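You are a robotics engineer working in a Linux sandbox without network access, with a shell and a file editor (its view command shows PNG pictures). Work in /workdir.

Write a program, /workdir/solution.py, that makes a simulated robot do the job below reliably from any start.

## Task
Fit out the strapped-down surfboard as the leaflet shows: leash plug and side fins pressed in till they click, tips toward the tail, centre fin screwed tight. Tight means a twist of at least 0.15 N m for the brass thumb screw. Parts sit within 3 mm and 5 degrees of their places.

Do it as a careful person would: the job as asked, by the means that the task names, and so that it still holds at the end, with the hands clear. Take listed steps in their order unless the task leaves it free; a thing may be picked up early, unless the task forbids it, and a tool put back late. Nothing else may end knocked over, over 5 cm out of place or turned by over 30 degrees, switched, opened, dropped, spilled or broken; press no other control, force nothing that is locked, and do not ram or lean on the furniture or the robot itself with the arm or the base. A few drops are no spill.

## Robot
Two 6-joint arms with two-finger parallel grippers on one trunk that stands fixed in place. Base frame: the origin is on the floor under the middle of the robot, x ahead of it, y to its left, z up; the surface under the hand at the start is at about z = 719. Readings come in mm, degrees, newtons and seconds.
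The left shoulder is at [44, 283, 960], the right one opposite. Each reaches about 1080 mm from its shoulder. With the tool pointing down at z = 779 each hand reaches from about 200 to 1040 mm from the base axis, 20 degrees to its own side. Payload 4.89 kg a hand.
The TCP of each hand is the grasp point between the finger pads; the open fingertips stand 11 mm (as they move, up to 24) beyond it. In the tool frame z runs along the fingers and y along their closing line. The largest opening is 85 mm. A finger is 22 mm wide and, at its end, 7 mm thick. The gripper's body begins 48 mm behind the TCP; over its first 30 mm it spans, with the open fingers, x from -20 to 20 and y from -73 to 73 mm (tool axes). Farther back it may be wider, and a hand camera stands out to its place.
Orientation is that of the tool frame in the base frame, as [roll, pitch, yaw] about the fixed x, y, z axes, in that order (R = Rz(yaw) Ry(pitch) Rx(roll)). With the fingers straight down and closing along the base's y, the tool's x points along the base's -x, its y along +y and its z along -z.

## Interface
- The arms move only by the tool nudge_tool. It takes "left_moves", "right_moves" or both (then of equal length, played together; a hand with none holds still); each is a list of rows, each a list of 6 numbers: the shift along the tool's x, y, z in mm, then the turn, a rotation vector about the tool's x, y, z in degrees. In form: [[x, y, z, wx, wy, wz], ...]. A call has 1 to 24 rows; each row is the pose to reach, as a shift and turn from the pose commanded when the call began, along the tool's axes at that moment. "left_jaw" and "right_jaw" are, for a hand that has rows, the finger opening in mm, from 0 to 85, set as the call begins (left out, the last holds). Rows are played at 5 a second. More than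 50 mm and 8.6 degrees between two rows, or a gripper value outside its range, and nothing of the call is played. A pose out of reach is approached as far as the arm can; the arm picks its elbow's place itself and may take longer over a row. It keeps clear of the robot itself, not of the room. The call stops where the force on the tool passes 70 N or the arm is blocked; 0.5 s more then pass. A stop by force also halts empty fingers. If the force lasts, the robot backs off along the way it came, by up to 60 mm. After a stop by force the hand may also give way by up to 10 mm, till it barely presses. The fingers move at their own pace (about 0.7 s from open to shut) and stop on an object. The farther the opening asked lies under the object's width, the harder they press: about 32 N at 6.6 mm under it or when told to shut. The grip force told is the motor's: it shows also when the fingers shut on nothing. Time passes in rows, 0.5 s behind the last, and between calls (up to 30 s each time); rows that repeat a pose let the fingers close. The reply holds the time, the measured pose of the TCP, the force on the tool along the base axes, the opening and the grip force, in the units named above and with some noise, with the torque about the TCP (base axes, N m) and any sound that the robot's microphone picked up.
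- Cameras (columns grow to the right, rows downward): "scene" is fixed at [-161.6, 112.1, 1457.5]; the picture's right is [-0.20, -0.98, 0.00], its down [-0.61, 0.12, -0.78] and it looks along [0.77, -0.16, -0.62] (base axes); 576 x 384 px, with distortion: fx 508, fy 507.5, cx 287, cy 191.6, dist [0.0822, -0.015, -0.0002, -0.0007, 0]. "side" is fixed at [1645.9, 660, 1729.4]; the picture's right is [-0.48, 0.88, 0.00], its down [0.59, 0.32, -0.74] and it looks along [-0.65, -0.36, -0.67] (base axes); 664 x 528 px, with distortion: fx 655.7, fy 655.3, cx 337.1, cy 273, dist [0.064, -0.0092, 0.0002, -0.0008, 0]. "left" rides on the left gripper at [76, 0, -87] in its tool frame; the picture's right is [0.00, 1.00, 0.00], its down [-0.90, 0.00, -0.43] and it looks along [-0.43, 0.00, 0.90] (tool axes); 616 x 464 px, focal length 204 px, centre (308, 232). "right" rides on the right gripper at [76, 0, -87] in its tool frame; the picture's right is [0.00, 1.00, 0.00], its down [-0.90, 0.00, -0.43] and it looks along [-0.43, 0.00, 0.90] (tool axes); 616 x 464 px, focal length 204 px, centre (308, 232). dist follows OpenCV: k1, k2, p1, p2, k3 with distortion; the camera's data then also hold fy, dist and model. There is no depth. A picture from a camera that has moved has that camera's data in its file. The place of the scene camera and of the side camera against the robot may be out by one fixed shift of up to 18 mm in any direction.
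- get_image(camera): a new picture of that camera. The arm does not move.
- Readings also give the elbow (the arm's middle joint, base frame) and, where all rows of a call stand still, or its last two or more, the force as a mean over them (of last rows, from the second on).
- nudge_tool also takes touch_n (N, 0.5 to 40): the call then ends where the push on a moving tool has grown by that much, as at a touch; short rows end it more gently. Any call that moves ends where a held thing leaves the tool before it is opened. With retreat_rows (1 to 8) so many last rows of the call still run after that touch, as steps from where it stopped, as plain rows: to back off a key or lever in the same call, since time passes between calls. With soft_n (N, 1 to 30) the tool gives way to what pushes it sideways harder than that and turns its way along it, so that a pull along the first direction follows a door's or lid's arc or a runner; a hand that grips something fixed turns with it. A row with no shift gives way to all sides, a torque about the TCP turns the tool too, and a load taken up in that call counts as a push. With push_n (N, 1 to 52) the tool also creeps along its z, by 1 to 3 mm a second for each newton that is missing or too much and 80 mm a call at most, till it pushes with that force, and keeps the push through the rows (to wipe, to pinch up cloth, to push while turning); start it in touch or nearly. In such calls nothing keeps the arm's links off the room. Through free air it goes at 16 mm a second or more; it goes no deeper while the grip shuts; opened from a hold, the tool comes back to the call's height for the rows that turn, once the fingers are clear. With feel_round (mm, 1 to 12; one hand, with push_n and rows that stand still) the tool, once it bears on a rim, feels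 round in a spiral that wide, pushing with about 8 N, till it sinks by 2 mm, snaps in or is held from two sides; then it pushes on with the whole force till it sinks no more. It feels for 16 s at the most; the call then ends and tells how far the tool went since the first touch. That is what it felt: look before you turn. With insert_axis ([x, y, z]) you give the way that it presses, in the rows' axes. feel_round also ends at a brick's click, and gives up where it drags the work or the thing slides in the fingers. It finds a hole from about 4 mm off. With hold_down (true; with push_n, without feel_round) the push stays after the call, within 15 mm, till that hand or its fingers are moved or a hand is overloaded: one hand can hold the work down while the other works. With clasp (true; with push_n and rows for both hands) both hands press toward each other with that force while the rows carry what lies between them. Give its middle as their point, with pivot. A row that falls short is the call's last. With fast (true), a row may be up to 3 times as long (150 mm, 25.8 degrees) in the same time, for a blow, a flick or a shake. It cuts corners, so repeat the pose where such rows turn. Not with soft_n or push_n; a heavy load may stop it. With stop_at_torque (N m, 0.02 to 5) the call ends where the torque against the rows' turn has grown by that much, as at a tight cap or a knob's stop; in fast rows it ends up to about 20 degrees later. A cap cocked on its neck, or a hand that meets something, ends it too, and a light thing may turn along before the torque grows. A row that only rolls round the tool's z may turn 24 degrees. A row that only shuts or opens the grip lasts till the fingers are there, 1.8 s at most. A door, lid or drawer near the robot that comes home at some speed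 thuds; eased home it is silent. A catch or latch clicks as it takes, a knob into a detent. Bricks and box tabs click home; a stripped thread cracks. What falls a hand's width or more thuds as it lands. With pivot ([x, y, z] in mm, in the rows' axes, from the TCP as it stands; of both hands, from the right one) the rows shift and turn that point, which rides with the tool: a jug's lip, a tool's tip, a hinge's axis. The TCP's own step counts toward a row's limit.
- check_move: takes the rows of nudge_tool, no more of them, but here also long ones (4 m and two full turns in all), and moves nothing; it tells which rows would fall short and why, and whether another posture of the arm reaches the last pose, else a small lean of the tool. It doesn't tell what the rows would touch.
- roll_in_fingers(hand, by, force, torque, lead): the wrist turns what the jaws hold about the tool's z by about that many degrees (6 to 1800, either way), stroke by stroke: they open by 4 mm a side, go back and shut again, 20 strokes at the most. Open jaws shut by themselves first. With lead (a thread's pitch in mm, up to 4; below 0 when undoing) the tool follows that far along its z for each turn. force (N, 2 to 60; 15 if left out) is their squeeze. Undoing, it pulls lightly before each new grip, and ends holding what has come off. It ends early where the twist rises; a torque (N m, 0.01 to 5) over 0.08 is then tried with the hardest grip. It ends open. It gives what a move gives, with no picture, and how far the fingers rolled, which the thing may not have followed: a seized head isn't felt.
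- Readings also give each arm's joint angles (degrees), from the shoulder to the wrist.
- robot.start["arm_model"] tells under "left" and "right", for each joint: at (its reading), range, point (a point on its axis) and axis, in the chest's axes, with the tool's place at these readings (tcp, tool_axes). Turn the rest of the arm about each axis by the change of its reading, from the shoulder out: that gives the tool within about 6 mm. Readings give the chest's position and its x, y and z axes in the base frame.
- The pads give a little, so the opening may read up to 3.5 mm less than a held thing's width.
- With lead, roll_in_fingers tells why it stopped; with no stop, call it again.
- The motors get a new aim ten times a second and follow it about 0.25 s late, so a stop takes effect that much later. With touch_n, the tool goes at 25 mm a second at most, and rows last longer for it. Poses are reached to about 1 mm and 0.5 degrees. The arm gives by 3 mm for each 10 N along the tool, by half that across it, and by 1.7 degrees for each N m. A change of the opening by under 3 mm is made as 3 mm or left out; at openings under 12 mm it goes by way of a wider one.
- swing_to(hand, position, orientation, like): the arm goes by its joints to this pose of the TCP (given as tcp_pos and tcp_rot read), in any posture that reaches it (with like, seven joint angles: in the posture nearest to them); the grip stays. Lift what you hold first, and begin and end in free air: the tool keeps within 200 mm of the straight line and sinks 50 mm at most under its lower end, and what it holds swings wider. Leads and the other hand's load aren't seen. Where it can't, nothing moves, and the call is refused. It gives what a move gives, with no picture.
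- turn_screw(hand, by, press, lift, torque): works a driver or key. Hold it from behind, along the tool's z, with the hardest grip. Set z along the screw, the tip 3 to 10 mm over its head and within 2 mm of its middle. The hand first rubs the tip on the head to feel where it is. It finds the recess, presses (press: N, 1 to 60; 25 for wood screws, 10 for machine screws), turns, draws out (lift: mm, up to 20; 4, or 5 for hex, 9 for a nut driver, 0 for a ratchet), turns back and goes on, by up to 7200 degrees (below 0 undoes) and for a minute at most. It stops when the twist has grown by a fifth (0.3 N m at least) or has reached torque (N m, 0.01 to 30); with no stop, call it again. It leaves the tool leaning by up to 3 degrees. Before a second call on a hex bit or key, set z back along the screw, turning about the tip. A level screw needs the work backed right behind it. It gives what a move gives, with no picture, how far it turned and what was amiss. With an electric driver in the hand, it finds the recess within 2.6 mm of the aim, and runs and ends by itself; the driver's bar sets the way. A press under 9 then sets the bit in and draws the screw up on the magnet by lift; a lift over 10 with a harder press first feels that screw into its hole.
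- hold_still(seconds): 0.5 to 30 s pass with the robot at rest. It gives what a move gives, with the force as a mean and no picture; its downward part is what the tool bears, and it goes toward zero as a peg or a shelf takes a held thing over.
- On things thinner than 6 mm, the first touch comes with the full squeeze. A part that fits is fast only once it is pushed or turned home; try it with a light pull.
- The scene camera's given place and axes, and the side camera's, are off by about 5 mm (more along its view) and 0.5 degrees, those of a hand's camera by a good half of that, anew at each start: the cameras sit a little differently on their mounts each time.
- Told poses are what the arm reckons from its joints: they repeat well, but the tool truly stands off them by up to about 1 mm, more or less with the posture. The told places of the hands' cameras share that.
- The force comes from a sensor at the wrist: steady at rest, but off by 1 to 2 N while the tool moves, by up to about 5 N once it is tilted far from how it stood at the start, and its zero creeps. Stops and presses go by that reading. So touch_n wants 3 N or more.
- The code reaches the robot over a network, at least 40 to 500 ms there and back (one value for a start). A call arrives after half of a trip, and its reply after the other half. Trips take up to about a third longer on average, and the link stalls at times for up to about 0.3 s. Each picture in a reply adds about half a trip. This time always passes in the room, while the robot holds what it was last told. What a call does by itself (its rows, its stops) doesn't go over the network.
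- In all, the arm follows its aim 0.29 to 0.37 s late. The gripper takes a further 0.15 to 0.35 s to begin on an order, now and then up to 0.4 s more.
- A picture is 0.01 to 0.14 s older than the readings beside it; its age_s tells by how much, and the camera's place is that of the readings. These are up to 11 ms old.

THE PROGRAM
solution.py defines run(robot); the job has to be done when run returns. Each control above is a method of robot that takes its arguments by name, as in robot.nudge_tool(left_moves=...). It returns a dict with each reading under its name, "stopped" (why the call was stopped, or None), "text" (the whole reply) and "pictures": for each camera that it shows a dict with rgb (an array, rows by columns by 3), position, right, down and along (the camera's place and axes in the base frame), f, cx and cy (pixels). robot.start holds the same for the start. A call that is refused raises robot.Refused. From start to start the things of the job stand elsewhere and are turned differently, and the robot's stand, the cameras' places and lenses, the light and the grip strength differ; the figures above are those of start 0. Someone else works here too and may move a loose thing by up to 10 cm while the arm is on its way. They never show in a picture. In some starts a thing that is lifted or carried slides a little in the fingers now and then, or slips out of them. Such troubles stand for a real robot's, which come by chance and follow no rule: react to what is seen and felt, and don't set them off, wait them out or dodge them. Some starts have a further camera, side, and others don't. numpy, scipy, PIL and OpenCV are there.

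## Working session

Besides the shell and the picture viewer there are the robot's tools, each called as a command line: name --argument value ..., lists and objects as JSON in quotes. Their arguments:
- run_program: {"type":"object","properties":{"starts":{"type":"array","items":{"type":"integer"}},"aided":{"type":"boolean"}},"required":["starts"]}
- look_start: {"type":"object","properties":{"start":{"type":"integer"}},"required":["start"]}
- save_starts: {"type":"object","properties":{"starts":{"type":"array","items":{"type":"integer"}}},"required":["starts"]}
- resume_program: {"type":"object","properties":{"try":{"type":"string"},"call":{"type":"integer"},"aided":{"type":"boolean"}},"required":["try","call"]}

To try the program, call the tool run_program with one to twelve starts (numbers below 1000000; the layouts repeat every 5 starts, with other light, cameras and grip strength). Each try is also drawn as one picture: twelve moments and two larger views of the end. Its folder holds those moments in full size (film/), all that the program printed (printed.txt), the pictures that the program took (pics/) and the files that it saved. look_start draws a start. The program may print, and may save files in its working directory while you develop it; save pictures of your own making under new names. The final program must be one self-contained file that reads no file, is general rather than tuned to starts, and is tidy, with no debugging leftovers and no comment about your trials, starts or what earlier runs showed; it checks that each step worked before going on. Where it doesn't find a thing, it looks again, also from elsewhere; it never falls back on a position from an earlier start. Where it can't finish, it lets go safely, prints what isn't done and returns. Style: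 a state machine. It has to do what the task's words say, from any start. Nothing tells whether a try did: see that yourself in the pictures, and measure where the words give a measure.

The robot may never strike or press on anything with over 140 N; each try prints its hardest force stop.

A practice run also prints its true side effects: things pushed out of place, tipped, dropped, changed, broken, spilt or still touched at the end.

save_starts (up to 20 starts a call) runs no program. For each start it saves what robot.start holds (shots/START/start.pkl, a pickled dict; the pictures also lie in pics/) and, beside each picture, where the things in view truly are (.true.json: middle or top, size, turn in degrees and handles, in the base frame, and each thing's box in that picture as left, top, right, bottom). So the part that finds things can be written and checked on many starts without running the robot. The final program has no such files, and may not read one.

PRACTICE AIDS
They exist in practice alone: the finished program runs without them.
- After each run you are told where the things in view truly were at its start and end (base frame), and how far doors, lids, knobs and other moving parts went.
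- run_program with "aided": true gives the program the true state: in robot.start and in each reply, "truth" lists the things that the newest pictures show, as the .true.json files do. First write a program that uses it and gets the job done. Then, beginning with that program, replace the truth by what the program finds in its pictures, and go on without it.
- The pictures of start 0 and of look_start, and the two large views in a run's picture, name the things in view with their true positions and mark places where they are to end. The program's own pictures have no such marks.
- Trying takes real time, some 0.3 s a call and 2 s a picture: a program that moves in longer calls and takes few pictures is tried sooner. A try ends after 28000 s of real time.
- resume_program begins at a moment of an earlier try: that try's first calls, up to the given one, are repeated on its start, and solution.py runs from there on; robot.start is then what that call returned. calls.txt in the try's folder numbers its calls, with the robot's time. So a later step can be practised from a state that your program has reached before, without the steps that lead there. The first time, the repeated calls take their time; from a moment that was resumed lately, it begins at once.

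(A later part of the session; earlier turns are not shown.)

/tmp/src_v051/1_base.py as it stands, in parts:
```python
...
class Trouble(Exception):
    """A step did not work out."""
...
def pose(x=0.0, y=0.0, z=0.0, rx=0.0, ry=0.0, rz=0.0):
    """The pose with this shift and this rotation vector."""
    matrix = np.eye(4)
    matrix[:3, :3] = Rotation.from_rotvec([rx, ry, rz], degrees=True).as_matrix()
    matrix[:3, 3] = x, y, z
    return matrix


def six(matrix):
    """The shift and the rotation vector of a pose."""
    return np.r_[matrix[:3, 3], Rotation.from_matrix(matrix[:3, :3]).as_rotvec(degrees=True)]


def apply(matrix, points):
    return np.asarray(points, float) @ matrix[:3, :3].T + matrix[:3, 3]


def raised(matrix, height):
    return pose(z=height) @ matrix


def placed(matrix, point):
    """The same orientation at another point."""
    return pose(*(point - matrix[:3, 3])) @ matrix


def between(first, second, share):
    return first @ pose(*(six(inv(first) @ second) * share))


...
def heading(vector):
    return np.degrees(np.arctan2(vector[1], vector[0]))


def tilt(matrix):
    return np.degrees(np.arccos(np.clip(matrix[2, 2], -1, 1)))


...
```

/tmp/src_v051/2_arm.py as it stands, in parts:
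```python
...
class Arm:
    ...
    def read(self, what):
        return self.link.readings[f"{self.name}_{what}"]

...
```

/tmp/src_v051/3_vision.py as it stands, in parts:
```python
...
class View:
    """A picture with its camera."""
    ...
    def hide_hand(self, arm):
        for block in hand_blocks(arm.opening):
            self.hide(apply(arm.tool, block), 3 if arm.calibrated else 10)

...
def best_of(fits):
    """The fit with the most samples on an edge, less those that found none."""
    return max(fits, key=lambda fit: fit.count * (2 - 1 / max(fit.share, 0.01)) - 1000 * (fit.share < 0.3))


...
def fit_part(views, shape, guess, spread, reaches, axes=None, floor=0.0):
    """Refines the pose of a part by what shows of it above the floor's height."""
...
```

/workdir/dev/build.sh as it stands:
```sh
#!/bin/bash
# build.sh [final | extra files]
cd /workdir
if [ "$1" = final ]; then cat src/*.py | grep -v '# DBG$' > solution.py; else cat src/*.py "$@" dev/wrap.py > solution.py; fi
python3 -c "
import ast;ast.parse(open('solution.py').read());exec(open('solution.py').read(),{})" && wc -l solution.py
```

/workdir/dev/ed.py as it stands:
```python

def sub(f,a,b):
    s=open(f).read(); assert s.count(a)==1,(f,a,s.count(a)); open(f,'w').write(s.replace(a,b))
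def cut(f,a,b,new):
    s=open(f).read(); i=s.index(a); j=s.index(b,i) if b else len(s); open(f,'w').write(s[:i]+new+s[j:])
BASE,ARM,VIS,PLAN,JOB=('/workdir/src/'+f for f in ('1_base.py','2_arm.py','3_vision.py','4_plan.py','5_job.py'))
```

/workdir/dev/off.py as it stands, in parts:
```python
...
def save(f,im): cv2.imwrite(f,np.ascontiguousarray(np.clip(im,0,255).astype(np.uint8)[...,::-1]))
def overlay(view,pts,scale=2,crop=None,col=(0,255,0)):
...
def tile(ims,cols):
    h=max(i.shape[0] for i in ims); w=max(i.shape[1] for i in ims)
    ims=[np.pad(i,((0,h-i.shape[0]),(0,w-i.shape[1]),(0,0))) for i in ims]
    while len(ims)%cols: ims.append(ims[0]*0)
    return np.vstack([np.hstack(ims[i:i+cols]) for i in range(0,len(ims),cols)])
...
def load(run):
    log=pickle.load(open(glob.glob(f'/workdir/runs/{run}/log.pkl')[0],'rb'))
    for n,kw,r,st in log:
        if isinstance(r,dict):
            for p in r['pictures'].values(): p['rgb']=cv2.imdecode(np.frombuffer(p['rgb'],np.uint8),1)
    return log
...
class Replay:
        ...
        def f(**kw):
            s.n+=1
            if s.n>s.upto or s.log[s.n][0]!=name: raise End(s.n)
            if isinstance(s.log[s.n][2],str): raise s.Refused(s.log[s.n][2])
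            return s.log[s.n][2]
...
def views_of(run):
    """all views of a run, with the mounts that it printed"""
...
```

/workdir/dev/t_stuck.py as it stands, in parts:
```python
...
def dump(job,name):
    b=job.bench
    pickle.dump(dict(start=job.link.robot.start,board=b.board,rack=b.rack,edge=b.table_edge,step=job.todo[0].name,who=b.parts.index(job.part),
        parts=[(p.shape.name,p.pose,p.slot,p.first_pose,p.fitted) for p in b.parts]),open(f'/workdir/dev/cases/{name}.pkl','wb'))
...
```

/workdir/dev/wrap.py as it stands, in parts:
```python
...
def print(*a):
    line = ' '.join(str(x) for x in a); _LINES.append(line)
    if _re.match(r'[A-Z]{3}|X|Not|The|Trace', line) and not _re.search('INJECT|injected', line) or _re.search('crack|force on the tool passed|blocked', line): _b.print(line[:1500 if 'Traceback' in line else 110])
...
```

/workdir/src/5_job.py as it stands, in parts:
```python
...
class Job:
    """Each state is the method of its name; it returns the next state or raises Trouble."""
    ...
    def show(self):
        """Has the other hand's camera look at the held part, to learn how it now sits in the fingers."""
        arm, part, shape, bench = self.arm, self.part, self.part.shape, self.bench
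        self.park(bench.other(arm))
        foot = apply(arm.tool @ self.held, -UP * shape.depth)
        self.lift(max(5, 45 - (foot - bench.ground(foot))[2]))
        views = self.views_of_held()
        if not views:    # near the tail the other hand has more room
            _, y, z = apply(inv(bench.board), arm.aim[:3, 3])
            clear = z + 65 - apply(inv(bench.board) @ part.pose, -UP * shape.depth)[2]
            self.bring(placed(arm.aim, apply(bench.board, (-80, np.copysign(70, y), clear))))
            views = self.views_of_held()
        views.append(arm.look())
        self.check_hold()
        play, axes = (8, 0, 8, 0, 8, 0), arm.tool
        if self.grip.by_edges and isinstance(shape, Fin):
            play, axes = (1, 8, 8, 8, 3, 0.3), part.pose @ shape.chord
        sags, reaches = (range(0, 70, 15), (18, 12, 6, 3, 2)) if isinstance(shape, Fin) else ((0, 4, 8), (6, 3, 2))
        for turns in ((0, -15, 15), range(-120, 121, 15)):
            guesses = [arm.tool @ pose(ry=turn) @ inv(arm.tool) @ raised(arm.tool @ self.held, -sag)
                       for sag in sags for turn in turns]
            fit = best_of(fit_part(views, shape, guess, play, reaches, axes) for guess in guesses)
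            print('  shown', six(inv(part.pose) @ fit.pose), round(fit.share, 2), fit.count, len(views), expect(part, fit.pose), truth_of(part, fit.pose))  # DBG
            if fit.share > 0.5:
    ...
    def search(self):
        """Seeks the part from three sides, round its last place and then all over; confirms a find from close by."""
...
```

```bash
cd /workdir && cat > dev/mk_show.py <<'E'
exec(open('/workdir/dev/off.py').read())
import re,os
cases=[]
for run in sorted(os.path.basename(os.path.dirname(f)) for f in glob.glob('/workdir/runs/0[345]*/dbg.txt') if 'shown' in open(f).read()):
    if not os.path.exists(f'/workdir/runs/{run}/log.pkl'): print('nolog',run); continue
    V,boards,log=views_of(run)
    L=open(f'/workdir/runs/{run}/dbg.txt').read().split('\n')
    step=None
    for i,l in enumerate(L):
        m=re.match(r'(centre fin|.* front fin|.* rear fin|thumb screw|leash plug) (left|right) cost \d+ (\S+)',l)
        if m: step=m
        m=re.match(r'== #(\d+) t=\d+ show',l)
        if not m: continue
        n=int(m[1]); j=i+1
        while j<len(L) and 'shown' not in L[j] and not L[j].startswith('=='): j+=1
        if 'shown' not in L[j]: continue
        ks=[]; k=n+1
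        while k<len(log) and log[k][3]=='show':
            if k in V: ks.append(k)
            k+=1
        shape={'c':'TEAL','t':'SCREW','l':'PLUG'}.get(step[1][0]) or ('ORANGE' if 'front' in step[1] else 'YELLOW')
        if shape in('SCREW','PLUG'): continue
        s=eval(shape)
        m=re.search(r'shown \[(.*?)\] (\S+) (\d+) \d E\[(.*?)\]',L[j])
        d=pose(*map(float,m[1].split())); E=np.array(m[4].split(),float)
        board=between(*boards.values(),0.5)
        P=placed(board,np.zeros(3)); mid=(s.hull.max(0)+s.hull.min(0))/2
        P=pose(*(E-apply(P@d,mid)))@P
        bias={a:apply(b-board,(-140,0,0)) for a,b in boards.items()}
        own=V[ks[-1]]; arm=own.arm; arm.link.readings=log[ks[-1]][2] if 'left_tcp_pos' in log[ks[-1]][2] else arm.link.readings
        r=[log[q][2] for q in range(ks[-1]+1) if isinstance(log[q][2],dict) and 'left_tcp_pos' in log[q][2]][-1]; arm.link.readings=r
        arm.bias=bias[arm.name]; tool=arm.tool
        views=[V[k] for k in ks]
        for v in views: v.camera=pose(*-bias[v.name])@v.camera
        for v in views[:-1]: v.hide_hand(arm)
        opening=arm.opening; arm.bias=np.zeros(3)
        T=[t for t in (own.truth or []) if s.name in t['name']]
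        T=min(T,key=lambda t:norm(np.array(t['centre'])-E)) if T else None
        cases.append(dict(run=run,n=n,shape=shape,edges='E' in step[3],pose=P,tool=tool,opening=opening,T=T,line=L[j],
             views=[{k:x for k,x in v.__dict__.items() if k not in('arm','truth')} for v in views]))
        print(run,n,shape,step[3],len(views),opening)
pickle.dump(cases,open('/tmp/show_cases.pkl','wb'))
E
OMP_NUM_THREADS=1 python3 dev/mk_show.py; python3 -c "
import pickle;c=pickle.load(open('/tmp/show_cases.pkl','rb'));print(c[-1]['T'])"; nproc
```

```text
038_start0 186 ORANGE g520E 3 62.5
038_start0 279 ORANGE g520E 3 62.0
038_start0 551 ORANGE g500E 3 62.0
038_start0 693 ORANGE g20 3 4.8
038_start0 753 ORANGE g20 3 4.8
038_start2 905 YELLOW g25 3 4.8
038_start2 919 YELLOW g25 3 4.8
038_start2 933 YELLOW g25 3 4.8
041_start47 85 TEAL g0 3 6.1
041_start52 85 TEAL g0 3 6.1
041_start53 230 ORANGE g30 3 3.9
041_start54 90 TEAL g0 3 5.5
041_start54 359 YELLOW g500E 3 49.6
041_start55 87 TEAL g0 3 3.6
041_start55 300 YELLOW g0 3 4.1
042_start106 154 TEAL g0 3 4.7
042_start106 164 TEAL g0 3 4.7
042_start106 176 TEAL g0 3 4.7
044_start122 255 TEAL g0 3 5.8
046_start125 88 TEAL g0 3 6.1
046_start130 494 ORANGE g0 3 4.8
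047_start62 85 TEAL g0 3 5.2
047_start62 214 ORANGE g150E 2 57.3
047_start62 466 YELLOW g0 3 4.3
047_start63 436 YELLOW g0 3 5.0
048_start68 316 ORANGE g150E 2 58.9
048_start68 408 ORANGE g150E 2 56.3
048_start77 235 ORANGE g0 3 2.3
048_start77 329 ORANGE g0 3 2.0
052_start136 165 ORANGE g20 1 4.4
052_start136 271 YELLOW g0 3 4.8
053_start136 196 ORANGE g0 3 3.1
053_start136 210 ORANGE g0 3 3.1
053_start136 224 ORANGE g0 3 3.1
053_start136 238 ORANGE g0 3 3.1
053_start136 252 ORANGE g0 3 3.1
053_start136 266 ORANGE g0 3 2.7
053_start136 280 ORANGE g0 3 2.7
053_start136 298 ORANGE g0 3 2.7
053_start136 322 ORANGE g0 3 2.4
{'name': 'orange side fin', 'centre': [764.0, 515.0, 912.0], 'size': [133.0, 7.0, 127.0], 'yaw': -121.0, 'tilt': 1, 'foot_top_z': [847.0, 977.0]}
2
```

```bash
cd /workdir && cat > dev/t_show3.py <<'E'
exec(open('/workdir/dev/off.py').read())
cases=pickle.load(open('/tmp/show_cases.pkl','rb'))
def desc(s,fit,c):
    h=s.hull; E=apply(fit.pose,(h.max(0)+h.min(0))/2)
    t='sh %.2f n %3d y%.1f t%.1f'%(fit.share,fit.count,heading(fit.pose[:3,0]),tilt(fit.pose))
    return t+(' d%s'%(E-c['T']['centre']).round(0).astype(int) if c['T'] else ' E%s'%E.round(1))
ims=[]
for c in cases:
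    if c['edges']: continue
    shape=eval(c['shape']); views=[]
    for d in c['views']:
        v=View.__new__(View); v.__dict__.update(d); views.append(v)
    tool=c['tool']; P=c['pose']
    guesses=[tool@pose(ry=turn)@inv(tool)@raised(P,-sag) for sag in range(0,70,15) for turn in (0,-15,15)]
    t0=time.time()
    a=best_of(fit_part(views,shape,g,(8,0,8,0,8,0),(18,12,6,3,2),tool) for g in guesses)
    t1=time.time()
    b=best_of(fit_part(views,shape,g,(8,0,8,2,8,2),(18,12,6,3,2),tool) for g in guesses)
    b2=fit_part(views,shape,b.pose,(8,0,8,2,8,2),(12,6,3,2),tool)
    print(c['run'],c['n'],c['opening'],('y%d t%d'%(c['T']['yaw'],c['T']['tilt'])) if c['T'] else '', '%.1fs'%(t1-t0))
    print('    ',desc(shape,a,c),' | ',desc(shape,b,c),' | ',desc(shape,b2,c), six(inv(tool)@b2.pose@inv(P)@tool)[3:].round(1))
    if c['n'] in(196,235): ims+=[overlay(v,apply(f.pose,shape.corners),2,110) for f in (a,b2) for v in views]
save('/tmp/show.png',tile(ims,3))
E
OMP_NUM_THREADS=1 python3 dev/t_show3.py
```

```text
038_start0 693 4.8 y-130 t15 1.4s
     sh 0.49 n  63 y-129.1 t13.8 d[-2 -1 -1]  |  sh 0.67 n  83 y-128.0 t14.5 d[-2 -3  2]  |  sh 0.68 n  86 y-127.6 t14.6 d[-2 -3  2] [ -1.4 -14.4  -2.4]
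038_start0 753 4.8 y-130 t15 1.3s
     sh 0.50 n  61 y-129.1 t13.5 d[-2  0 -2]  |  sh 0.65 n  83 y-128.2 t14.0 d[-2 -3  1]  |  sh 0.64 n  82 y-127.9 t14.2 d[-2 -3  1] [ -1.6 -14.   -2.3]
038_start2 905 4.8 y-99 t1 1.3s
     sh 0.84 n  85 y-99.0 t0.3 d[ 0 -2  1]  |  sh 0.84 n  85 y-100.4 t1.2 d[ 1 -1  1]  |  sh 0.83 n  84 y-100.5 t1.2 d[ 0 -1  1] [-0.3 -1.2  1.4]
038_start2 919 4.8 y-100 t1 1.7s
     sh 0.79 n  78 y-99.1 t0.2 d[ 0 -2  1]  |  sh 0.85 n  85 y-101.1 t1.6 d[ 0 -1  0]  |  sh 0.86 n  86 y-101.2 t1.7 d[ 0 -1  1] [-0.7 -1.7  2.1]
038_start2 933 4.8 y-99 t1 1.4s
     sh 0.84 n  83 y-99.1 t0.1 d[ 0 -2  1]  |  sh 0.87 n  87 y-100.6 t1.4 d[ 0 -1  1]  |  sh 0.87 n  87 y-100.7 t1.5 d[ 0 -1  1] [-0.  -1.3  1.8]
041_start47 85 6.1 y-99 t2 1.3s
     sh 0.74 n 103 y-98.5 t2.5 d[0 3 0]  |  sh 0.70 n  93 y-101.2 t6.9 d[-2 -1  6]  |  sh 0.73 n 102 y-99.8 t3.5 d[0 3 1] [ 0.6 -3.4  1.3]
041_start52 85 6.1 y-99 t3 1.3s
     sh 0.88 n 122 y-98.7 t3.3 d[0 1 0]  |  sh 0.93 n 129 y-99.7 t4.0 d[1 2 0]  |  sh 0.93 n 129 y-99.7 t4.0 d[1 2 0] [-0.2 -4.   1. ]
041_start53 230 3.9 y-104 t3 1.0s
     sh 0.83 n  92 y-103.8 t3.0 d[0 0 1]  |  sh 0.91 n 101 y-104.5 t3.4 d[0 1 1]  |  sh 0.90 n 100 y-104.5 t3.4 d[0 1 1] [-0.7 -3.4  0.4]
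041_start54 90 5.5 y-121 t1 1.3s
     sh 0.83 n 163 y-120.6 t0.5 d[0 0 0]  |  sh 0.83 n 162 y-120.7 t0.6 d[0 0 0]  |  sh 0.83 n 162 y-120.7 t0.6 d[0 0 0] [ 0.1 -0.6  0.2]
041_start55 87 3.6 y-129 t4 1.1s
     sh 0.82 n 102 y-128.8 t4.9 d[0 0 1]  |  sh 0.89 n 122 y-128.7 t4.8 d[1 0 1]  |  sh 0.89 n 121 y-128.7 t4.8 d[1 0 1] [-0.8  4.7  0. ]
041_start55 300 4.1 y-129 t0 1.1s
     sh 0.79 n 109 y-128.7 t0.8 d[-1  0  0]  |  sh 0.88 n 120 y-129.7 t1.7 d[0 0 0]  |  sh 0.84 n 115 y-129.5 t0.9 d[0 0 0] [0.1 0.9 0.7]
042_start106 154 4.7 y59 t98 1.4s
     sh 0.16 n  18 y-122.1 t3.8 d[49 78 30]  |  sh 0.40 n  70 y-122.0 t1.4 d[ 53  88 -11]  |  sh 0.38 n  70 y-122.1 t1.5 d[ 52  86 -10] [ 1.5 -0.1  0. ]
042_start106 164 4.7 y59 t97 1.5s
     sh 0.22 n  29 y-122.1 t1.1 d[50 80 25]  |  sh 0.37 n  70 y-122.1 t1.6 d[ 53  87 -15]  |  sh 0.38 n  70 y-122.0 t1.5 d[ 56  91 -16] [ 1.5 -0.1 -0. ]
042_start106 176 4.7 y59 t97 1.3s
     sh 0.20 n  28 y-122.1 t0.7 d[41 66 28]  |  sh 0.36 n  72 y-122.0 t1.4 d[ 49  83 -20]  |  sh 0.35 n  70 y-122.0 t1.4 d[ 51  86 -19] [ 1.4 -0.1 -0.1]
044_start122 255 5.8 y-99 t3 1.3s
     sh 0.86 n 118 y-99.1 t2.5 d[ 0 -1  1]  |  sh 0.90 n 124 y-99.3 t2.8 d[1 0 0]  |  sh 0.90 n 124 y-99.3 t2.8 d[1 0 0] [-1.4 -2.4  0.1]
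046_start125 88 6.1 y-129 t3 1.1s
     sh 0.85 n 105 y-128.7 t3.1 d[0 2 0]  |  sh 0.85 n 105 y-128.7 t3.1 d[0 2 0]  |  sh 0.84 n  97 y-128.5 t3.0 d[0 1 0] [ 0.  -3.  -0.2]
046_start130 494 4.8 y-129 t0 1.0s
     sh 0.84 n 118 y-128.5 t0.1 d[0 0 0]  |  sh 0.80 n 113 y-128.2 t0.6 d[1 0 0]  |  sh 0.80 n 104 y-128.3 t0.8 d[1 0 0] [-0.8  0.  -0.2]
047_start62 85 5.2  1.2s
     sh 0.93 n 142 y-98.9 t3.3 E[849.9  -3.9 910.3]  |  sh 0.93 n 142 y-99.6 t3.8 E[850.3  -3.4 910. ]  |  sh 0.93 n 142 y-99.6 t3.8 E[850.3  -3.4 910. ] [-0.2 -3.8  0.7]
047_start62 466 4.3  1.2s
     sh 0.91 n 105 y-98.9 t1.0 E[743.4  32.2 890.4]  |  sh 0.91 n 106 y-99.1 t1.1 E[743.8  32.4 889.8]  |  sh 0.91 n 106 y-99.1 t1.1 E[743.8  32.4 889.8] [-0.6  0.8  0.2]
047_start63 436 5.0  1.0s
     sh 0.93 n 100 y-104.1 t1.0 E[741.7 -35.3 907.4]  |  sh 0.93 n 100 y-104.5 t1.2 E[741.8 -35.2 907.3]  |  sh 0.92 n  99 y-104.6 t1.2 E[741.8 -35.2 907.4] [-0.1 -1.2  0.5]
048_start77 235 2.3  0.6s
     sh 0.61 n  43 y-99.0 t1.0 E[741.2 179.8 885. ]  |  sh 0.92 n  66 y-103.3 t0.5 E[741.7 180.7 883.8]  |  sh 0.92 n  66 y-103.3 t0.5 E[741.7 180.7 883.8] [-0.5  0.2  4.3]
048_start77 329 2.0  1.1s
     sh 0.85 n  91 y-99.0 t1.7 E[743.5 184.4 922. ]  |  sh 0.91 n  97 y-100.1 t1.2 E[744.2 184.5 921. ]  |  sh 0.91 n  97 y-100.1 t1.2 E[744.2 184.5 921. ] [-0.7  0.9  1.1]
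052_start136 165 4.4 y-122 t2 0.0s
     sh 0.00 n   0 y-121.9 t0.0 d[0 1 5]  |  sh 0.00 n   0 y-121.9 t0.0 d[0 1 5]  |  sh 0.00 n   0 y-121.9 t0.0 d[0 1 5] [0. 0. 0.]
052_start136 271 4.8 y-123 t3 1.1s
     sh 0.87 n 111 y-121.9 t2.1 d[-1  0  0]  |  sh 0.96 n 122 y-122.0 t2.1 d[-1  0  0]  |  sh 0.96 n 122 y-122.0 t2.1 d[-1  0  0] [ 0.4 -2.1  0.1]
053_start136 196 3.1 y-122 t9 0.8s
     sh 0.55 n  47 y-121.9 t0.0 d[-16 -13  21]  |  sh 0.95 n  83 y-122.3 t8.6 d[ 1 -1  1]  |  sh 0.95 n  83 y-122.3 t8.9 d[ 1 -1  1] [-8.8  1.1  0.5]
053_start136 210 3.1 y-119 t8 0.8s
     sh 0.59 n  51 y-121.9 t0.5 d[-11  -9  16]  |  sh 0.90 n  79 y-119.4 t6.9 d[3 0 1]  |  sh 0.91 n  80 y-119.2 t7.4 d[4 0 0] [-7.4  0.9 -2.7]
053_start136 224 3.1 y-118 t7 0.7s
     sh 0.54 n  47 y-121.9 t1.7 d[-9 -6 12]  |  sh 0.90 n  79 y-118.7 t5.4 d[4 1 1]  |  sh 0.88 n  77 y-118.3 t6.1 d[5 1 0] [-6.   0.9 -3.6]
053_start136 238 3.1 y-118 t5 0.9s
     sh 0.64 n  56 y-121.9 t1.6 d[-6 -4  7]  |  sh 0.91 n  81 y-118.1 t4.2 d[ 1 -1  1]  |  sh 0.85 n  76 y-117.9 t4.5 d[2 0 1] [-4.5  0.6 -4. ]
053_start136 252 3.1 y-118 t4 0.7s
     sh 0.75 n  65 y-121.9 t1.6 d[-4 -3  6]  |  sh 0.88 n  78 y-119.0 t2.8 d[2 0 2]  |  sh 0.88 n  78 y-118.8 t2.9 d[3 0 2] [-3.   0.5 -3. ]
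053_start136 266 2.7 y-119 t2 0.6s
     sh 0.83 n  74 y-121.9 t0.3 d[-2 -2  4]  |  sh 0.90 n  80 y-119.4 t1.1 d[-1 -2  3]  |  sh 0.89 n  79 y-119.2 t1.2 d[-1 -2  3] [-0.9 -1.  -2.6]
053_start136 280 2.7 y-120 t1 0.7s
     sh 0.87 n  78 y-121.9 t0.0 d[ 0 -1  2]  |  sh 0.90 n  80 y-120.2 t1.2 d[-2 -1  3]  |  sh 0.89 n  79 y-120.1 t1.2 d[-2 -1  3] [ 0.6 -0.9 -1.8]
053_start136 298 2.7 y-120 t1 0.7s
     sh 0.89 n  79 y-121.9 t0.1 d[-1 -1  2]  |  sh 0.91 n  82 y-120.3 t0.7 d[1 0 1]  |  sh 0.88 n  78 y-120.7 t0.9 d[-2 -2  3] [ 0.5 -0.7 -1.3]
053_start136 322 2.4 y-121 t1 0.8s
     sh 0.90 n  82 y-121.9 t0.2 d[-1 -1  2]  |  sh 0.90 n  81 y-120.8 t0.8 d[0 0 0]  |  sh 0.88 n  78 y-121.1 t1.0 d[-2 -1  3] [ 0.4 -0.9 -0.9]
```

View /tmp/show.png

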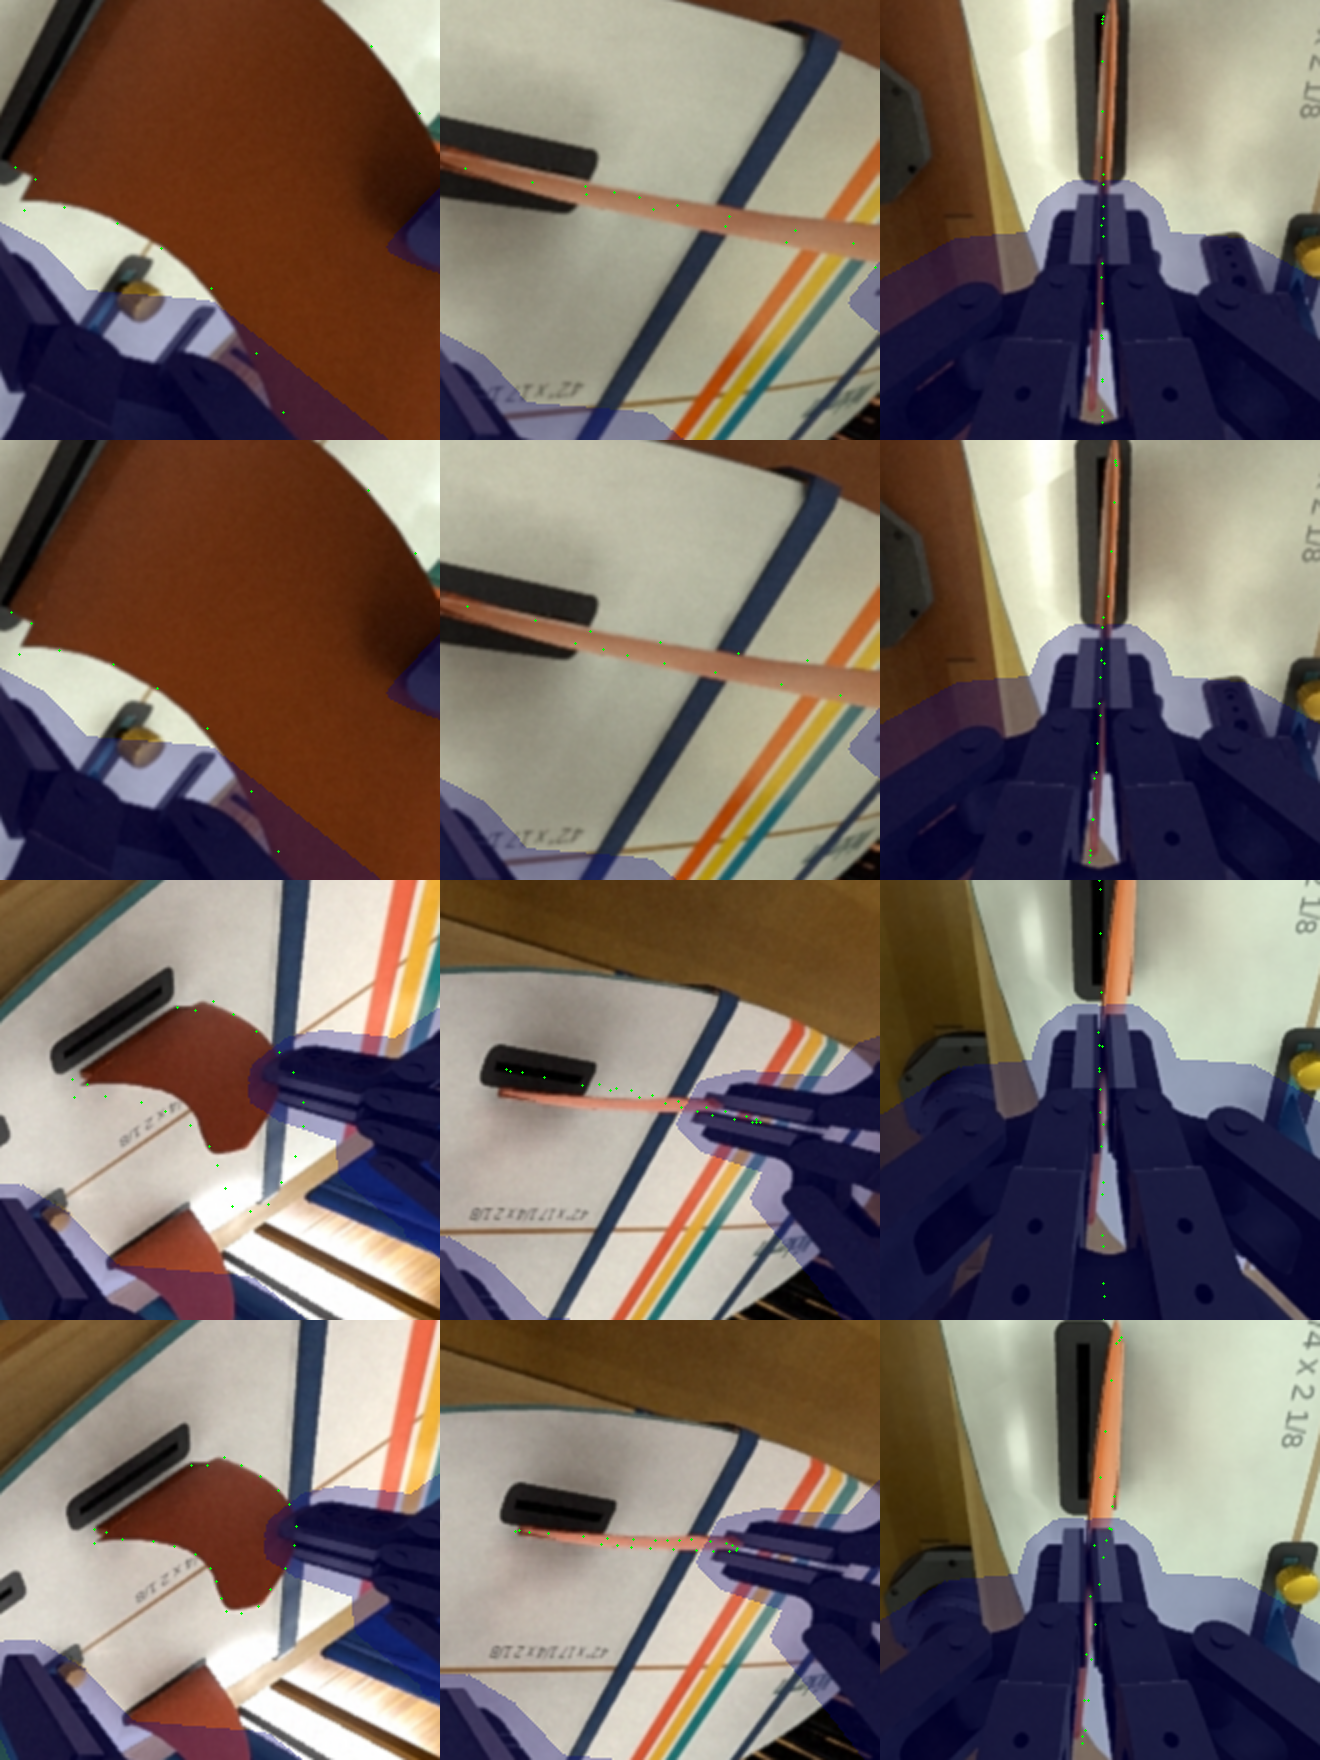

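```bash
cd /workdir && cat > /tmp/e.py <<'E'
exec(open('/workdir/dev/ed.py').read())
sub(JOB,"(-80, np.copysign(70, y), clear)","(-60, np.copysign(70, y), clear)")
sub(JOB,"""        play, axes = (8, 0, 8, 0, 8, 0), arm.tool
""","""        wobble = 2 * (arm.opening < 4)    # the pads don't keep a blade flat that they hold by its thin edge
        play, axes = (8, 0, 8, wobble, 8, wobble), arm.tool
""")
E
python3 /tmp/e.py; cat dev/inject.py; cat dev/i_fins.py; cat > dev/i_show.py <<'E'


_enter = Job.enter
_seen = set()
def _enter2(self):
    name = self.todo[0].name
    if name not in _seen and 'far' in name:
        _seen.add(name)
        raise Trouble('injected')
    return _enter(self)
Job.enter = _enter2
_voh = Job.views_of_held
def _voh2(self):
    v = _voh(self)
    print('Xviews', self.todo[0].name, len(v))
    return v
Job.views_of_held = _voh2
E
dev/build.sh dev/i_show.py
```

```text
# ---- development: lets parts fall on the way, to practise the recovery
_bring, _calibrate = Job.bring, Job.study_rack
def _study(self):
    r = _calibrate(self)
    self.rng = np.random.default_rng(int(abs(sum(self.link.robot.start['left_tcp_pos'])) * 10) + SALT)
    self.todo = [s for s in self.todo if s.name in KEEP]
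    self.dropped = []
    return r
def bring(self, tool):
    name = self.todo[0].name
    if DROP.count(name) > self.dropped.count(name) and self.place.final:
        self.dropped.append(name); self.setbacks = self.rounds = 0
        arm = self.arm
        self.park(self.bench.other(arm))
        rows = rows_through([arm.aim] + self.way_to(arm, arm.within_reach(tool, 2), arm.opening, self.part, self.held), 30)
        length = np.cumsum([0] + [gap(a, b)[0] for a, b in zip(rows, rows[1:])])
        k = max(1, int(np.searchsorted(length, self.rng.uniform(*WHERE) * length[-1])))
        arm.glide(*rows[:k], step=31)
        print('INJECT', name, apply(inv(self.bench.board), arm.aim[:3, 3]).round())
        arm.move(*rows[k:k + 3], step=31, jaw=85)
        raise Trouble('injected')
    _bring(self, tool)
def give_up(self):
    print('SKIP', self.todo[0].name)
    if self.held is not None: self.let_go()
    self.part.fitted, self.part.suspects, self.setbacks, self.rounds, self.shunned = True, [], 0, 0, []
    return State.FINISH
Job.bring, Job.study_rack, Job.give_up = bring, _study, give_up
SETBACKS_PER_STEP = 4
SALT = 3
WHERE = (0.15, 0.9)
KEEP = DROP = ("centre fin", "far front fin", "near front fin", "far rear fin", "near rear fin")
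2059 solution.py
```

run_program --starts '[136,77,1,0]' --aided true

```text
start 136: the program ran to its end; ended at 1773 s after 487 calls; force stops 0; side effects: none; picture: runs/054_start136/film.png
truly, at the start (base frame, mm): teal centre fin middle [485.0, -61.0, 794.0], turned -122.0 degrees; orange side fin middle [429.0, -50.0, 783.0], turned -122.0 degrees; orange side fin middle [564.0, -134.0, 783.0], turned -122.0 degrees; yellow side fin middle [386.0, -20.0, 773.0], turned -122.0 degrees; yellow side fin middle [521.0, -104.0, 773.0], turned -122.0 degrees; brass thumb screw middle [444.0, 67.0, 737.0], turned -122.0 degrees; red leash plug middle [494.0, 32.0, 743.0], turned -117.0 degrees; leaflet middle [876.0, -130.0, 848.0], turned -108.0 degrees
truly, at the end (base frame, mm): teal centre fin middle [791.0, 300.0, 866.0], turned -122.0 degrees; orange side fin middle [994.0, 370.0, 855.0], turned -122.0 degrees; orange side fin middle [765.0, 513.0, 855.0], turned -122.0 degrees; yellow side fin middle [894.0, 258.0, 845.0], turned -122.0 degrees; yellow side fin middle [708.0, 374.0, 845.0], turned -122.0 degrees; brass thumb screw middle [833.0, 367.0, 809.0], turned -107.0 degrees; red leash plug middle [727.0, 196.0, 800.0], turned -122.0 degrees; truck hanger middle [258.0, -737.0, 795.0], turned -122.0 degrees; leaflet middle [580.0, -878.0, 848.0], turned -122.0 degrees
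Xviews far front fin 0
Xviews far front fin 2
CARRY: the part slipped out of the left hand
CARRY: the part slipped out of the left hand
Xviews far rear fin 2
snaps 5 tight 1

start 77: the program ran to its end; ended at 1622 s after 496 calls; force stops 0; side effects: none; picture: runs/054_start77/film.png
truly, at the start (base frame, mm): teal centre fin middle [708.0, -456.0, 804.0], turned -99.0 degrees; orange side fin middle [653.0, -467.0, 793.0], turned -99.0 degrees; orange side fin middle [810.0, -492.0, 793.0], turned -99.0 degrees; yellow side fin middle [601.0, -457.0, 782.0], turned -99.0 degrees; yellow side fin middle [758.0, -481.0, 782.0], turned -99.0 degrees; brass thumb screw middle [621.0, -354.0, 746.0], turned -99.0 degrees; red leash plug middle [678.0, -368.0, 752.0], turned -101.0 degrees
truly, at the end (base frame, mm): teal centre fin middle [848.0, -4.0, 875.0], turned -99.0 degrees; orange side fin middle [1008.0, 140.0, 865.0], turned -99.0 degrees; orange side fin middle [741.0, 182.0, 865.0], turned -99.0 degrees; yellow side fin middle [960.0, -2.0, 854.0], turned -99.0 degrees; yellow side fin middle [743.0, 32.0, 854.0], turned -99.0 degrees; brass thumb screw middle [861.0, 75.0, 818.0], turned 179.0 degrees; red leash plug middle [830.0, -124.0, 809.0], turned -100.0 degrees
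ENTER: the teal centre fin touches too early
Xviews centre fin 2
CARRY: the part slipped out of the right hand
CARRY: the part slipped out of the right hand
GRASP: the thumb screw is not in the fingers
Xviews far front fin 2
PRESS_FIN: the orange side fin did not go home
Xviews far front fin 1
Xviews far rear fin 2
snaps 5 tight 1

start 1: the program ran to its end; ended at 845 s after 248 calls; force stops 0; side effects: none; picture: runs/054_start1/film.png
truly, at the start (base frame, mm): teal centre fin middle [485.0, -61.0, 794.0], turned -122.0 degrees; orange side fin middle [429.0, -50.0, 783.0], turned -122.0 degrees; orange side fin middle [564.0, -134.0, 783.0], turned -122.0 degrees; yellow side fin middle [386.0, -20.0, 773.0], turned -122.0 degrees; yellow side fin middle [521.0, -104.0, 773.0], turned -122.0 degrees; brass thumb screw middle [444.0, 67.0, 737.0], turned -122.0 degrees; red leash plug middle [494.0, 32.0, 743.0], turned -117.0 degrees; leaflet middle [876.0, -130.0, 848.0], turned -108.0 degrees
truly, at the end (base frame, mm): teal centre fin middle [790.0, 299.0, 866.0], turned -122.0 degrees; orange side fin middle [994.0, 370.0, 855.0], turned -122.0 degrees; orange side fin middle [765.0, 513.0, 855.0], turned -122.0 degrees; yellow side fin middle [894.0, 258.0, 845.0], turned -122.0 degrees; yellow side fin middle [708.0, 374.0, 845.0], turned -122.0 degrees; brass thumb screw middle [833.0, 367.0, 809.0], turned -108.0 degrees; red leash plug middle [727.0, 196.0, 800.0], turned -121.0 degrees; truck hanger middle [258.0, -737.0, 795.0], turned -122.0 degrees; leaflet middle [580.0, -878.0, 848.0], turned -122.0 degrees
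Xviews far front fin 0
Xviews far front fin 2
Xviews far rear fin 2
snaps 5 tight 1

start 0: the program ran to its end; ended at 1071 s after 318 calls; force stops 0; side effects: none; picture: runs/054_start0/film.png
truly, at the start (base frame, mm): teal centre fin middle [439.0, -121.0, 798.0], turned -129.0 degrees; orange side fin middle [386.0, -103.0, 787.0], turned -129.0 degrees; orange side fin middle [510.0, -203.0, 787.0], turned -129.0 degrees; yellow side fin middle [346.0, -68.0, 776.0], turned -129.0 degrees; yellow side fin middle [470.0, -168.0, 776.0], turned -129.0 degrees; brass thumb screw middle [415.0, 11.0, 741.0], turned -129.0 degrees; red leash plug middle [465.0, -30.0, 746.0], turned -133.0 degrees; leaflet middle [791.0, -195.0, 852.0], turned -130.0 degrees
truly, at the end (base frame, mm): teal centre fin middle [787.0, 200.0, 869.0], turned -129.0 degrees; orange side fin middle [786.0, 415.0, 859.0], turned -129.0 degrees; orange side fin middle [997.0, 246.0, 859.0], turned -129.0 degrees; yellow side fin middle [885.0, 147.0, 848.0], turned -129.0 degrees; yellow side fin middle [713.0, 285.0, 848.0], turned -129.0 degrees; brass thumb screw middle [837.0, 262.0, 813.0], turned -10.0 degrees; red leash plug middle [710.0, 106.0, 803.0], turned -129.0 degrees
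Xviews far front fin 2
Xviews far rear fin 2
SHOW: the yellow side fin is not made out in the fingers
snaps 5 tight 1
```

```bash
cd /workdir && for s in 136 77 1 0; do echo "--- $s"; grep "shown\|^[A-Z][A-Z]\|Xviews" runs/054_start$s/dbg.txt | cut -c1-170; done; grep -n "far front fin" runs/054_start77/dbg.txt; awk '/Xviews far front fin 2/,/near front fin/' runs/054_start77/dbg.txt | cut -c1-160 | head -90
```

```text
--- 136
ENTER: injected
Xviews far front fin 0
Xviews far front fin 2
  shown [-1.23 -0.15 -7.08 -0.   -1.81  0.  ] 0.82 46 3 E[822.1 218.6 927.2] y-121.7 t1.9 f862.1 T[820 216 934] y-122 t0 f870
CARRY: the part slipped out of the left hand
CARRY: the part slipped out of the left hand
ENTER: injected
Xviews far rear fin 2
  shown [ -0.59   0.06 -19.15  -0.     1.02  -0.  ] 0.8 101 3 E[895.2 257.9 884.3] y-121.9 t1.2 f831.1 T[895 258 884] y-122 t0 f831
--- 77
ENTER: the teal centre fin touches too early
Xviews centre fin 2
  shown [ 3.09 -0.1  -4.88  0.   -2.48  0.  ] 0.83 113 3 E[848.5  -3.9 929.4] y-98.9 t2.6 f853.0 T[849  -3 929] y-99 t3 f849
CARRY: the part slipped out of the right hand
CARRY: the part slipped out of the right hand
GRASP: the thumb screw is not in the fingers
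ENTER: injected
Xviews far front fin 2
  shown [-0.9  -0.05 -1.73  0.   -0.15  0.  ] 0.88 92 3 E[738.6 183.7 921. ] y-98.8 t0.2 f857.5 T[739 184 921] y-99 t0 f857
PRESS_FIN: the orange side fin did not go home
Xviews far front fin 1
  shown [ 0.44  1.04 -1.04  4.19  0.02 -0.08] 0.89 58 2 E[1003.5  140.8  920.6] y-99.3 t4.1 f857.4 T[1001  141  920] y-99 t5 f857
ENTER: injected
Xviews far rear fin 2
  shown [ 0.28 -0.8   0.49 -0.    0.24 -0.  ] 0.85 78 3 E[959.   -2.  912.9] y-99.0 t0.3 f860.1 T[959  -1 913] y-100 t1 f860
--- 1
ENTER: injected
Xviews far front fin 0
Xviews far front fin 2
  shown [-1.27  0.23 -0.68 -0.    0.2  -0.  ] 0.9 53 3 E[821.7 215.5 934.5] y-121.9 t0.2 f871.0 T[822 215 935] y-122 t0 f871
ENTER: injected
Xviews far rear fin 2
  shown [ 0.03  0.03 -0.15 -0.    0.6  -0.  ] 0.79 77 3 E[893.7 257.5 903.6] y-121.8 t0.7 f850.6 T[895 258 904] y-122 t1 f850
--- 0
ENTER: injected
Xviews far front fin 2
  shown [-0.16  0.14  0.38  0.    1.28  0.  ] 0.7 92 3 E[995.8 246.8 918. ] y-128.5 t1.4 f853.9 T[997 247 917] y-129 t0 f853
ENTER: injected
Xviews far rear fin 2
  shown [-0.07  0.02  0.87 -0.    0.48 -0.  ] 0.45 55 3 E[884.2 147.  908.1] y-128.4 t0.4 f855.3 T[885 147 908] y-129 t1 f855
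  shown [  99.49    0.07   93.92   -0.   -123.4    -0.  ] 0.39 12 3 E[851.2 105.2 950.7] y51.4 t123.5 f924.3 T[885 147 908] y-129 t1 f855
SHOW: the yellow side fin is not made out in the fingers
209:far front fin right cost 722 g10 lean 10 10 to [-300. -135.    1.] 
221:Xviews far front fin 2
235:far front fin left cost 426 g150E lean 53 53 to [-300.  135.    1.] final
273:Xviews far front fin 1
Xviews far front fin 2
  shown [-0.9  -0.05 -1.73  0.   -0.15  0.  ] 0.88 92 3 E[738.6 183.7 921. ] y-98.8 t0.2 f857.5 T[739 184 921] y-99 t0 f857
== #322 t=1152 carry
  expect E[741.4 182.  898.6] y-99.3 t0.3 f835.0 4.8 T[741 182 898] y-99 t0 f835
  board near [ 0.55 -0.2  -0.06  0.    0.    0.09] 1.0 32
== #327 t=1182 enter
   aim [0. 0.] at [ 0.04 -0.5 ] 8.1 F [-0.08  0.14 -0.06] False
== #330 t=1190 press_fin
   deep (array([-0.33,  0.22]), np.float64(11.438115598895267)) [-0.32 -0.04 -0.17]
   press [ 0.11 -0.08 -1.1 ] tool over mouth 77.8 F [ 0.12 -0.27  2.36] 4.8
== #335 t=1199 inspect
  board near [ 0.48 -0.24 -0.43  0.    0.    0.1 ] 0.59 36
  sits orange side fin [ 0.26  0.02  0.3  -0.08  0.1   0.  ] 0.88 53 paint 0.82 right [ -13.98 -141.09  162.57] T[741 182 866] y-99 t0 f802
== #337 t=1203 choose
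far front fin left cost 426 g150E lean 53 53 to [-300.  135.    1.] final
== #337 t=1203 locate
== #342 t=1220 grasp
  shut 64.0 32.4 [0.22 0.01 2.83] [-1.19  0.22 -0.97  0.01 -0.02 -0.12]
== #345 t=1229 carry
  in hand [-0.18 -0.28 -5.4   0.08 -5.02  0.01] 0.84
  expect E[1008.   144.4  893.6] y-99.1 t5.0 f825.8 58.0 T[1004  144  893] y-98 t6 f824
  board near [-0.83 -0.48 -0.28  0.    0.   -0.12] 0.95 56
== #348 t=1236 enter
      #350 nudge_tool ["stopped in row 7 (left hand): the force on the tool changed by as much as was asked; the commanded pose now lies on the row's line, as f
   aim [0. 0.] at [ 0.29 -0.86] 2.3 F [ 0.12 -0.7  -0.51] False
      #353 nudge_tool ["stopped in row 14 (left hand): the force on the tool changed by as much as was asked; the commanded pose now lies on the row's line, as 
   aim [ 0.  -0.7] at [ 0.15 -1.11] 7.0 F [0.33 0.55 1.19] False
   aim [0.  0.7] at [ 0.27 -0.53] 5.4 F [ 0.5  -2.74 -2.37] False
      #358 nudge_tool ["stopped in row 8 (left hand): the force on the tool changed by as much as was asked; the commanded pose now lies on the row's line, as f
   aim [ 0.  -1.4] at [ 0.28 -1.29] 6.9 F [0.31 1.26 1.59] False
   aim [0.  1.4] at [ 0.16 -0.58] 5.7 F [ 0.27 -2.88 -0.19] True
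== #361 t=1260 press_fin
      #362 nudge_tool ["stopped in row 4 (left hand): the force on the tool changed by as much as was asked; the commanded pose now lies on the row's line, as f
   deep (array([ 0.01, -0.22]), np.float64(6.765050712939819)) [0.79 0.49 1.39]
   press [ 0.1   0.02 -0.4 ] tool over mouth 72.2 F [-0.55  0.7   4.94] 57.2
   press [ 0.   0.  -0.5] tool over mouth 72.1 F [-0.87  0.8   8.66] 57.2
   press [ 0.   0.  -0.5] tool over mouth 72.1 F [-1.07  0.95 11.73] 57.2
   press [ 0.08  0.11 -0.6 ] tool over mouth 72.0 F [-1.15  1.25 16.2 ] 57.2
   press [ 0.05  0.31 -0.8 ] tool over mouth 71.8 F [-1.34  1.59 19.21] 57.2
   press [ 0.02  0.51 -1.  ] tool over mouth 71.6 F [-0.51  4.82 23.47] 57.2
   press [-0.01  0.71 -1.2 ] tool over mouth 71.4 F [-1.93  6.37 26.61] 57.2
   press [-0.01  0.71 -1.3 ] tool over mouth 71.3 F [-0.82  9.76 29.54] 57.2
   press [-0.03  0.81 -1.4 ] tool over mouth 71.2 F [-0.93 10.   33.71] 57.2
   press [-0.04  0.9  -1.6 ] tool over mouth 71.0 F [ 0.18 13.66 36.7 ] 57.2
   press [-0.13  0.79 -1.7 ] tool over mouth 70.9 F [-1.49 15.04 39.72] 57.2
   press [-0.11  0.69 -1.8 ] tool over mouth 70.8 F [-0.81 18.15 43.93] 57.2
   press [-0.13  0.79 -2.  ] tool over mouth 70.6 F [-0.78 18.79 46.99] 57.2
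   press [-0.13  0.79 -2.2 ] tool over mouth 70.4 F [-0.86 18.93 49.78] 57.6
   press [-0.23  0.77 -2.4 ] tool over mouth 70.2 F [-1.76 23.38 53.83] 57.6
PRESS_FIN: the orange side fin did not go home
== #378 t=1287 recover
== #379 t=1289 show
Xviews far front fin 1
  shown [ 0.44  1.04 -1.04  4.19  0.02 -0.08] 0.89 58 2 E[1003.5  140.8  920.6] y-99.3 t4.1 f857.4 T[1001  141  920] y-99 t5 f857
== #384 t=1302 carry
  in hand [-0.38 -0.35  0.03  0.11 -0.22  0.14] 0.85
  expect E[1007.5  140.   897.3] y-99.1 t0.3 f833.7 56.8 T[1005  140  897] y-99 t1 f834
  board near [-0.79 -0.23 -0.25  0.    0.   -0.11] 1.0 64
== #389 t=1336 enter
      #391 nudge_tool ["stopped in row 7 (left hand): the force on the tool changed by as much as was asked; the commanded pose now lies on the row's line, as f
   aim [0. 0.] at [0.41 0.01] 2.6 F [-0.54  0.07 -0.41] False
      #394 nudge_tool ["stopped in row 16 (left hand): the force on the tool changed by as much as was asked; the commanded pose now lies on the row's line, as 
   aim [ 0.  -0.7] at [ 0.15 -0.81] 9.2 F [0.13 1.3  2.17] False
== #395 t=1350 press_fin
   deep (array([-0.21,  0.35]), np.float64(10.602885078562181)) [ 1.92 -0.02  2.51]
   press [ 0.18  0.13 -1.2 ] tool over mouth 68.2 F [-0.35  1.61  4.57] 56.8
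   press [ 0.3   0.05 -1.5 ] tool over mouth 67.9 F [-0.49  1.23  7.21] 56.8
      #399 nudge_tool ['heard: snap']
   press [ 0.37  1.48 -2.3 ] tool over mouth 67.1 F [ 0.02  6.05 10.11] 56.8
   press [ 0.37  1.48 -2.2 ] tool over mouth 67.2 F [ 0.01  9.84 13.88] 56.8
== #403 t=1364 inspect
  board near [ 0.02 -0.31 -0.46  0.    0.   -0.11] 0.53 34
  sits orange side fin [-0.02 -0.07  0.1  -0.02  0.22 -0.  ] 0.83 50 paint 0.85 left [ -12.97 -138.71  163.62] T[1008  140  865] y-99 t0 f801
== #405 t=1368 choose
== #405 t=1368 choose
near front fin right cost 221 g10 lean 10 10 to [-300. -135.    1.] final
```

```bash
cd /workdir && OMP_NUM_THREADS=1 python3 dev/mk_show.py >/dev/null; cat > dev/t_show4.py <<'E'
exec(open('/workdir/dev/off.py').read())
cases=pickle.load(open('/tmp/show_cases.pkl','rb'))
ims=[]
for c in cases:
    if not (c['run']=='054_start0' and c['shape']=='YELLOW' or c['run']=='054_start136' and c['shape']=='ORANGE'): continue
    shape=eval(c['shape']); views=[]
    for d in c['views']:
        v=View.__new__(View); v.__dict__.update(d); views.append(v)
    tool=c['tool']; P=c['pose']
    for v in views:
        f=fit_part([v],shape,P,(1,0,1,0,1,0),(3,2),tool); print(c['run'],f.share,f.count)
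    ims+=[overlay(v,apply(P,shape.corners),1) for v in views[:2]]
save('/tmp/show.png',tile(ims,2))
E
OMP_NUM_THREADS=1 python3 dev/t_show4.py
```

```text
054_start0 0.7796610169491526 46
054_start0 0.8870967741935484 55
054_start0 0.0 0
054_start136 0.8541666666666666 41
054_start136 0.0 0
054_start136 0.0 0
```

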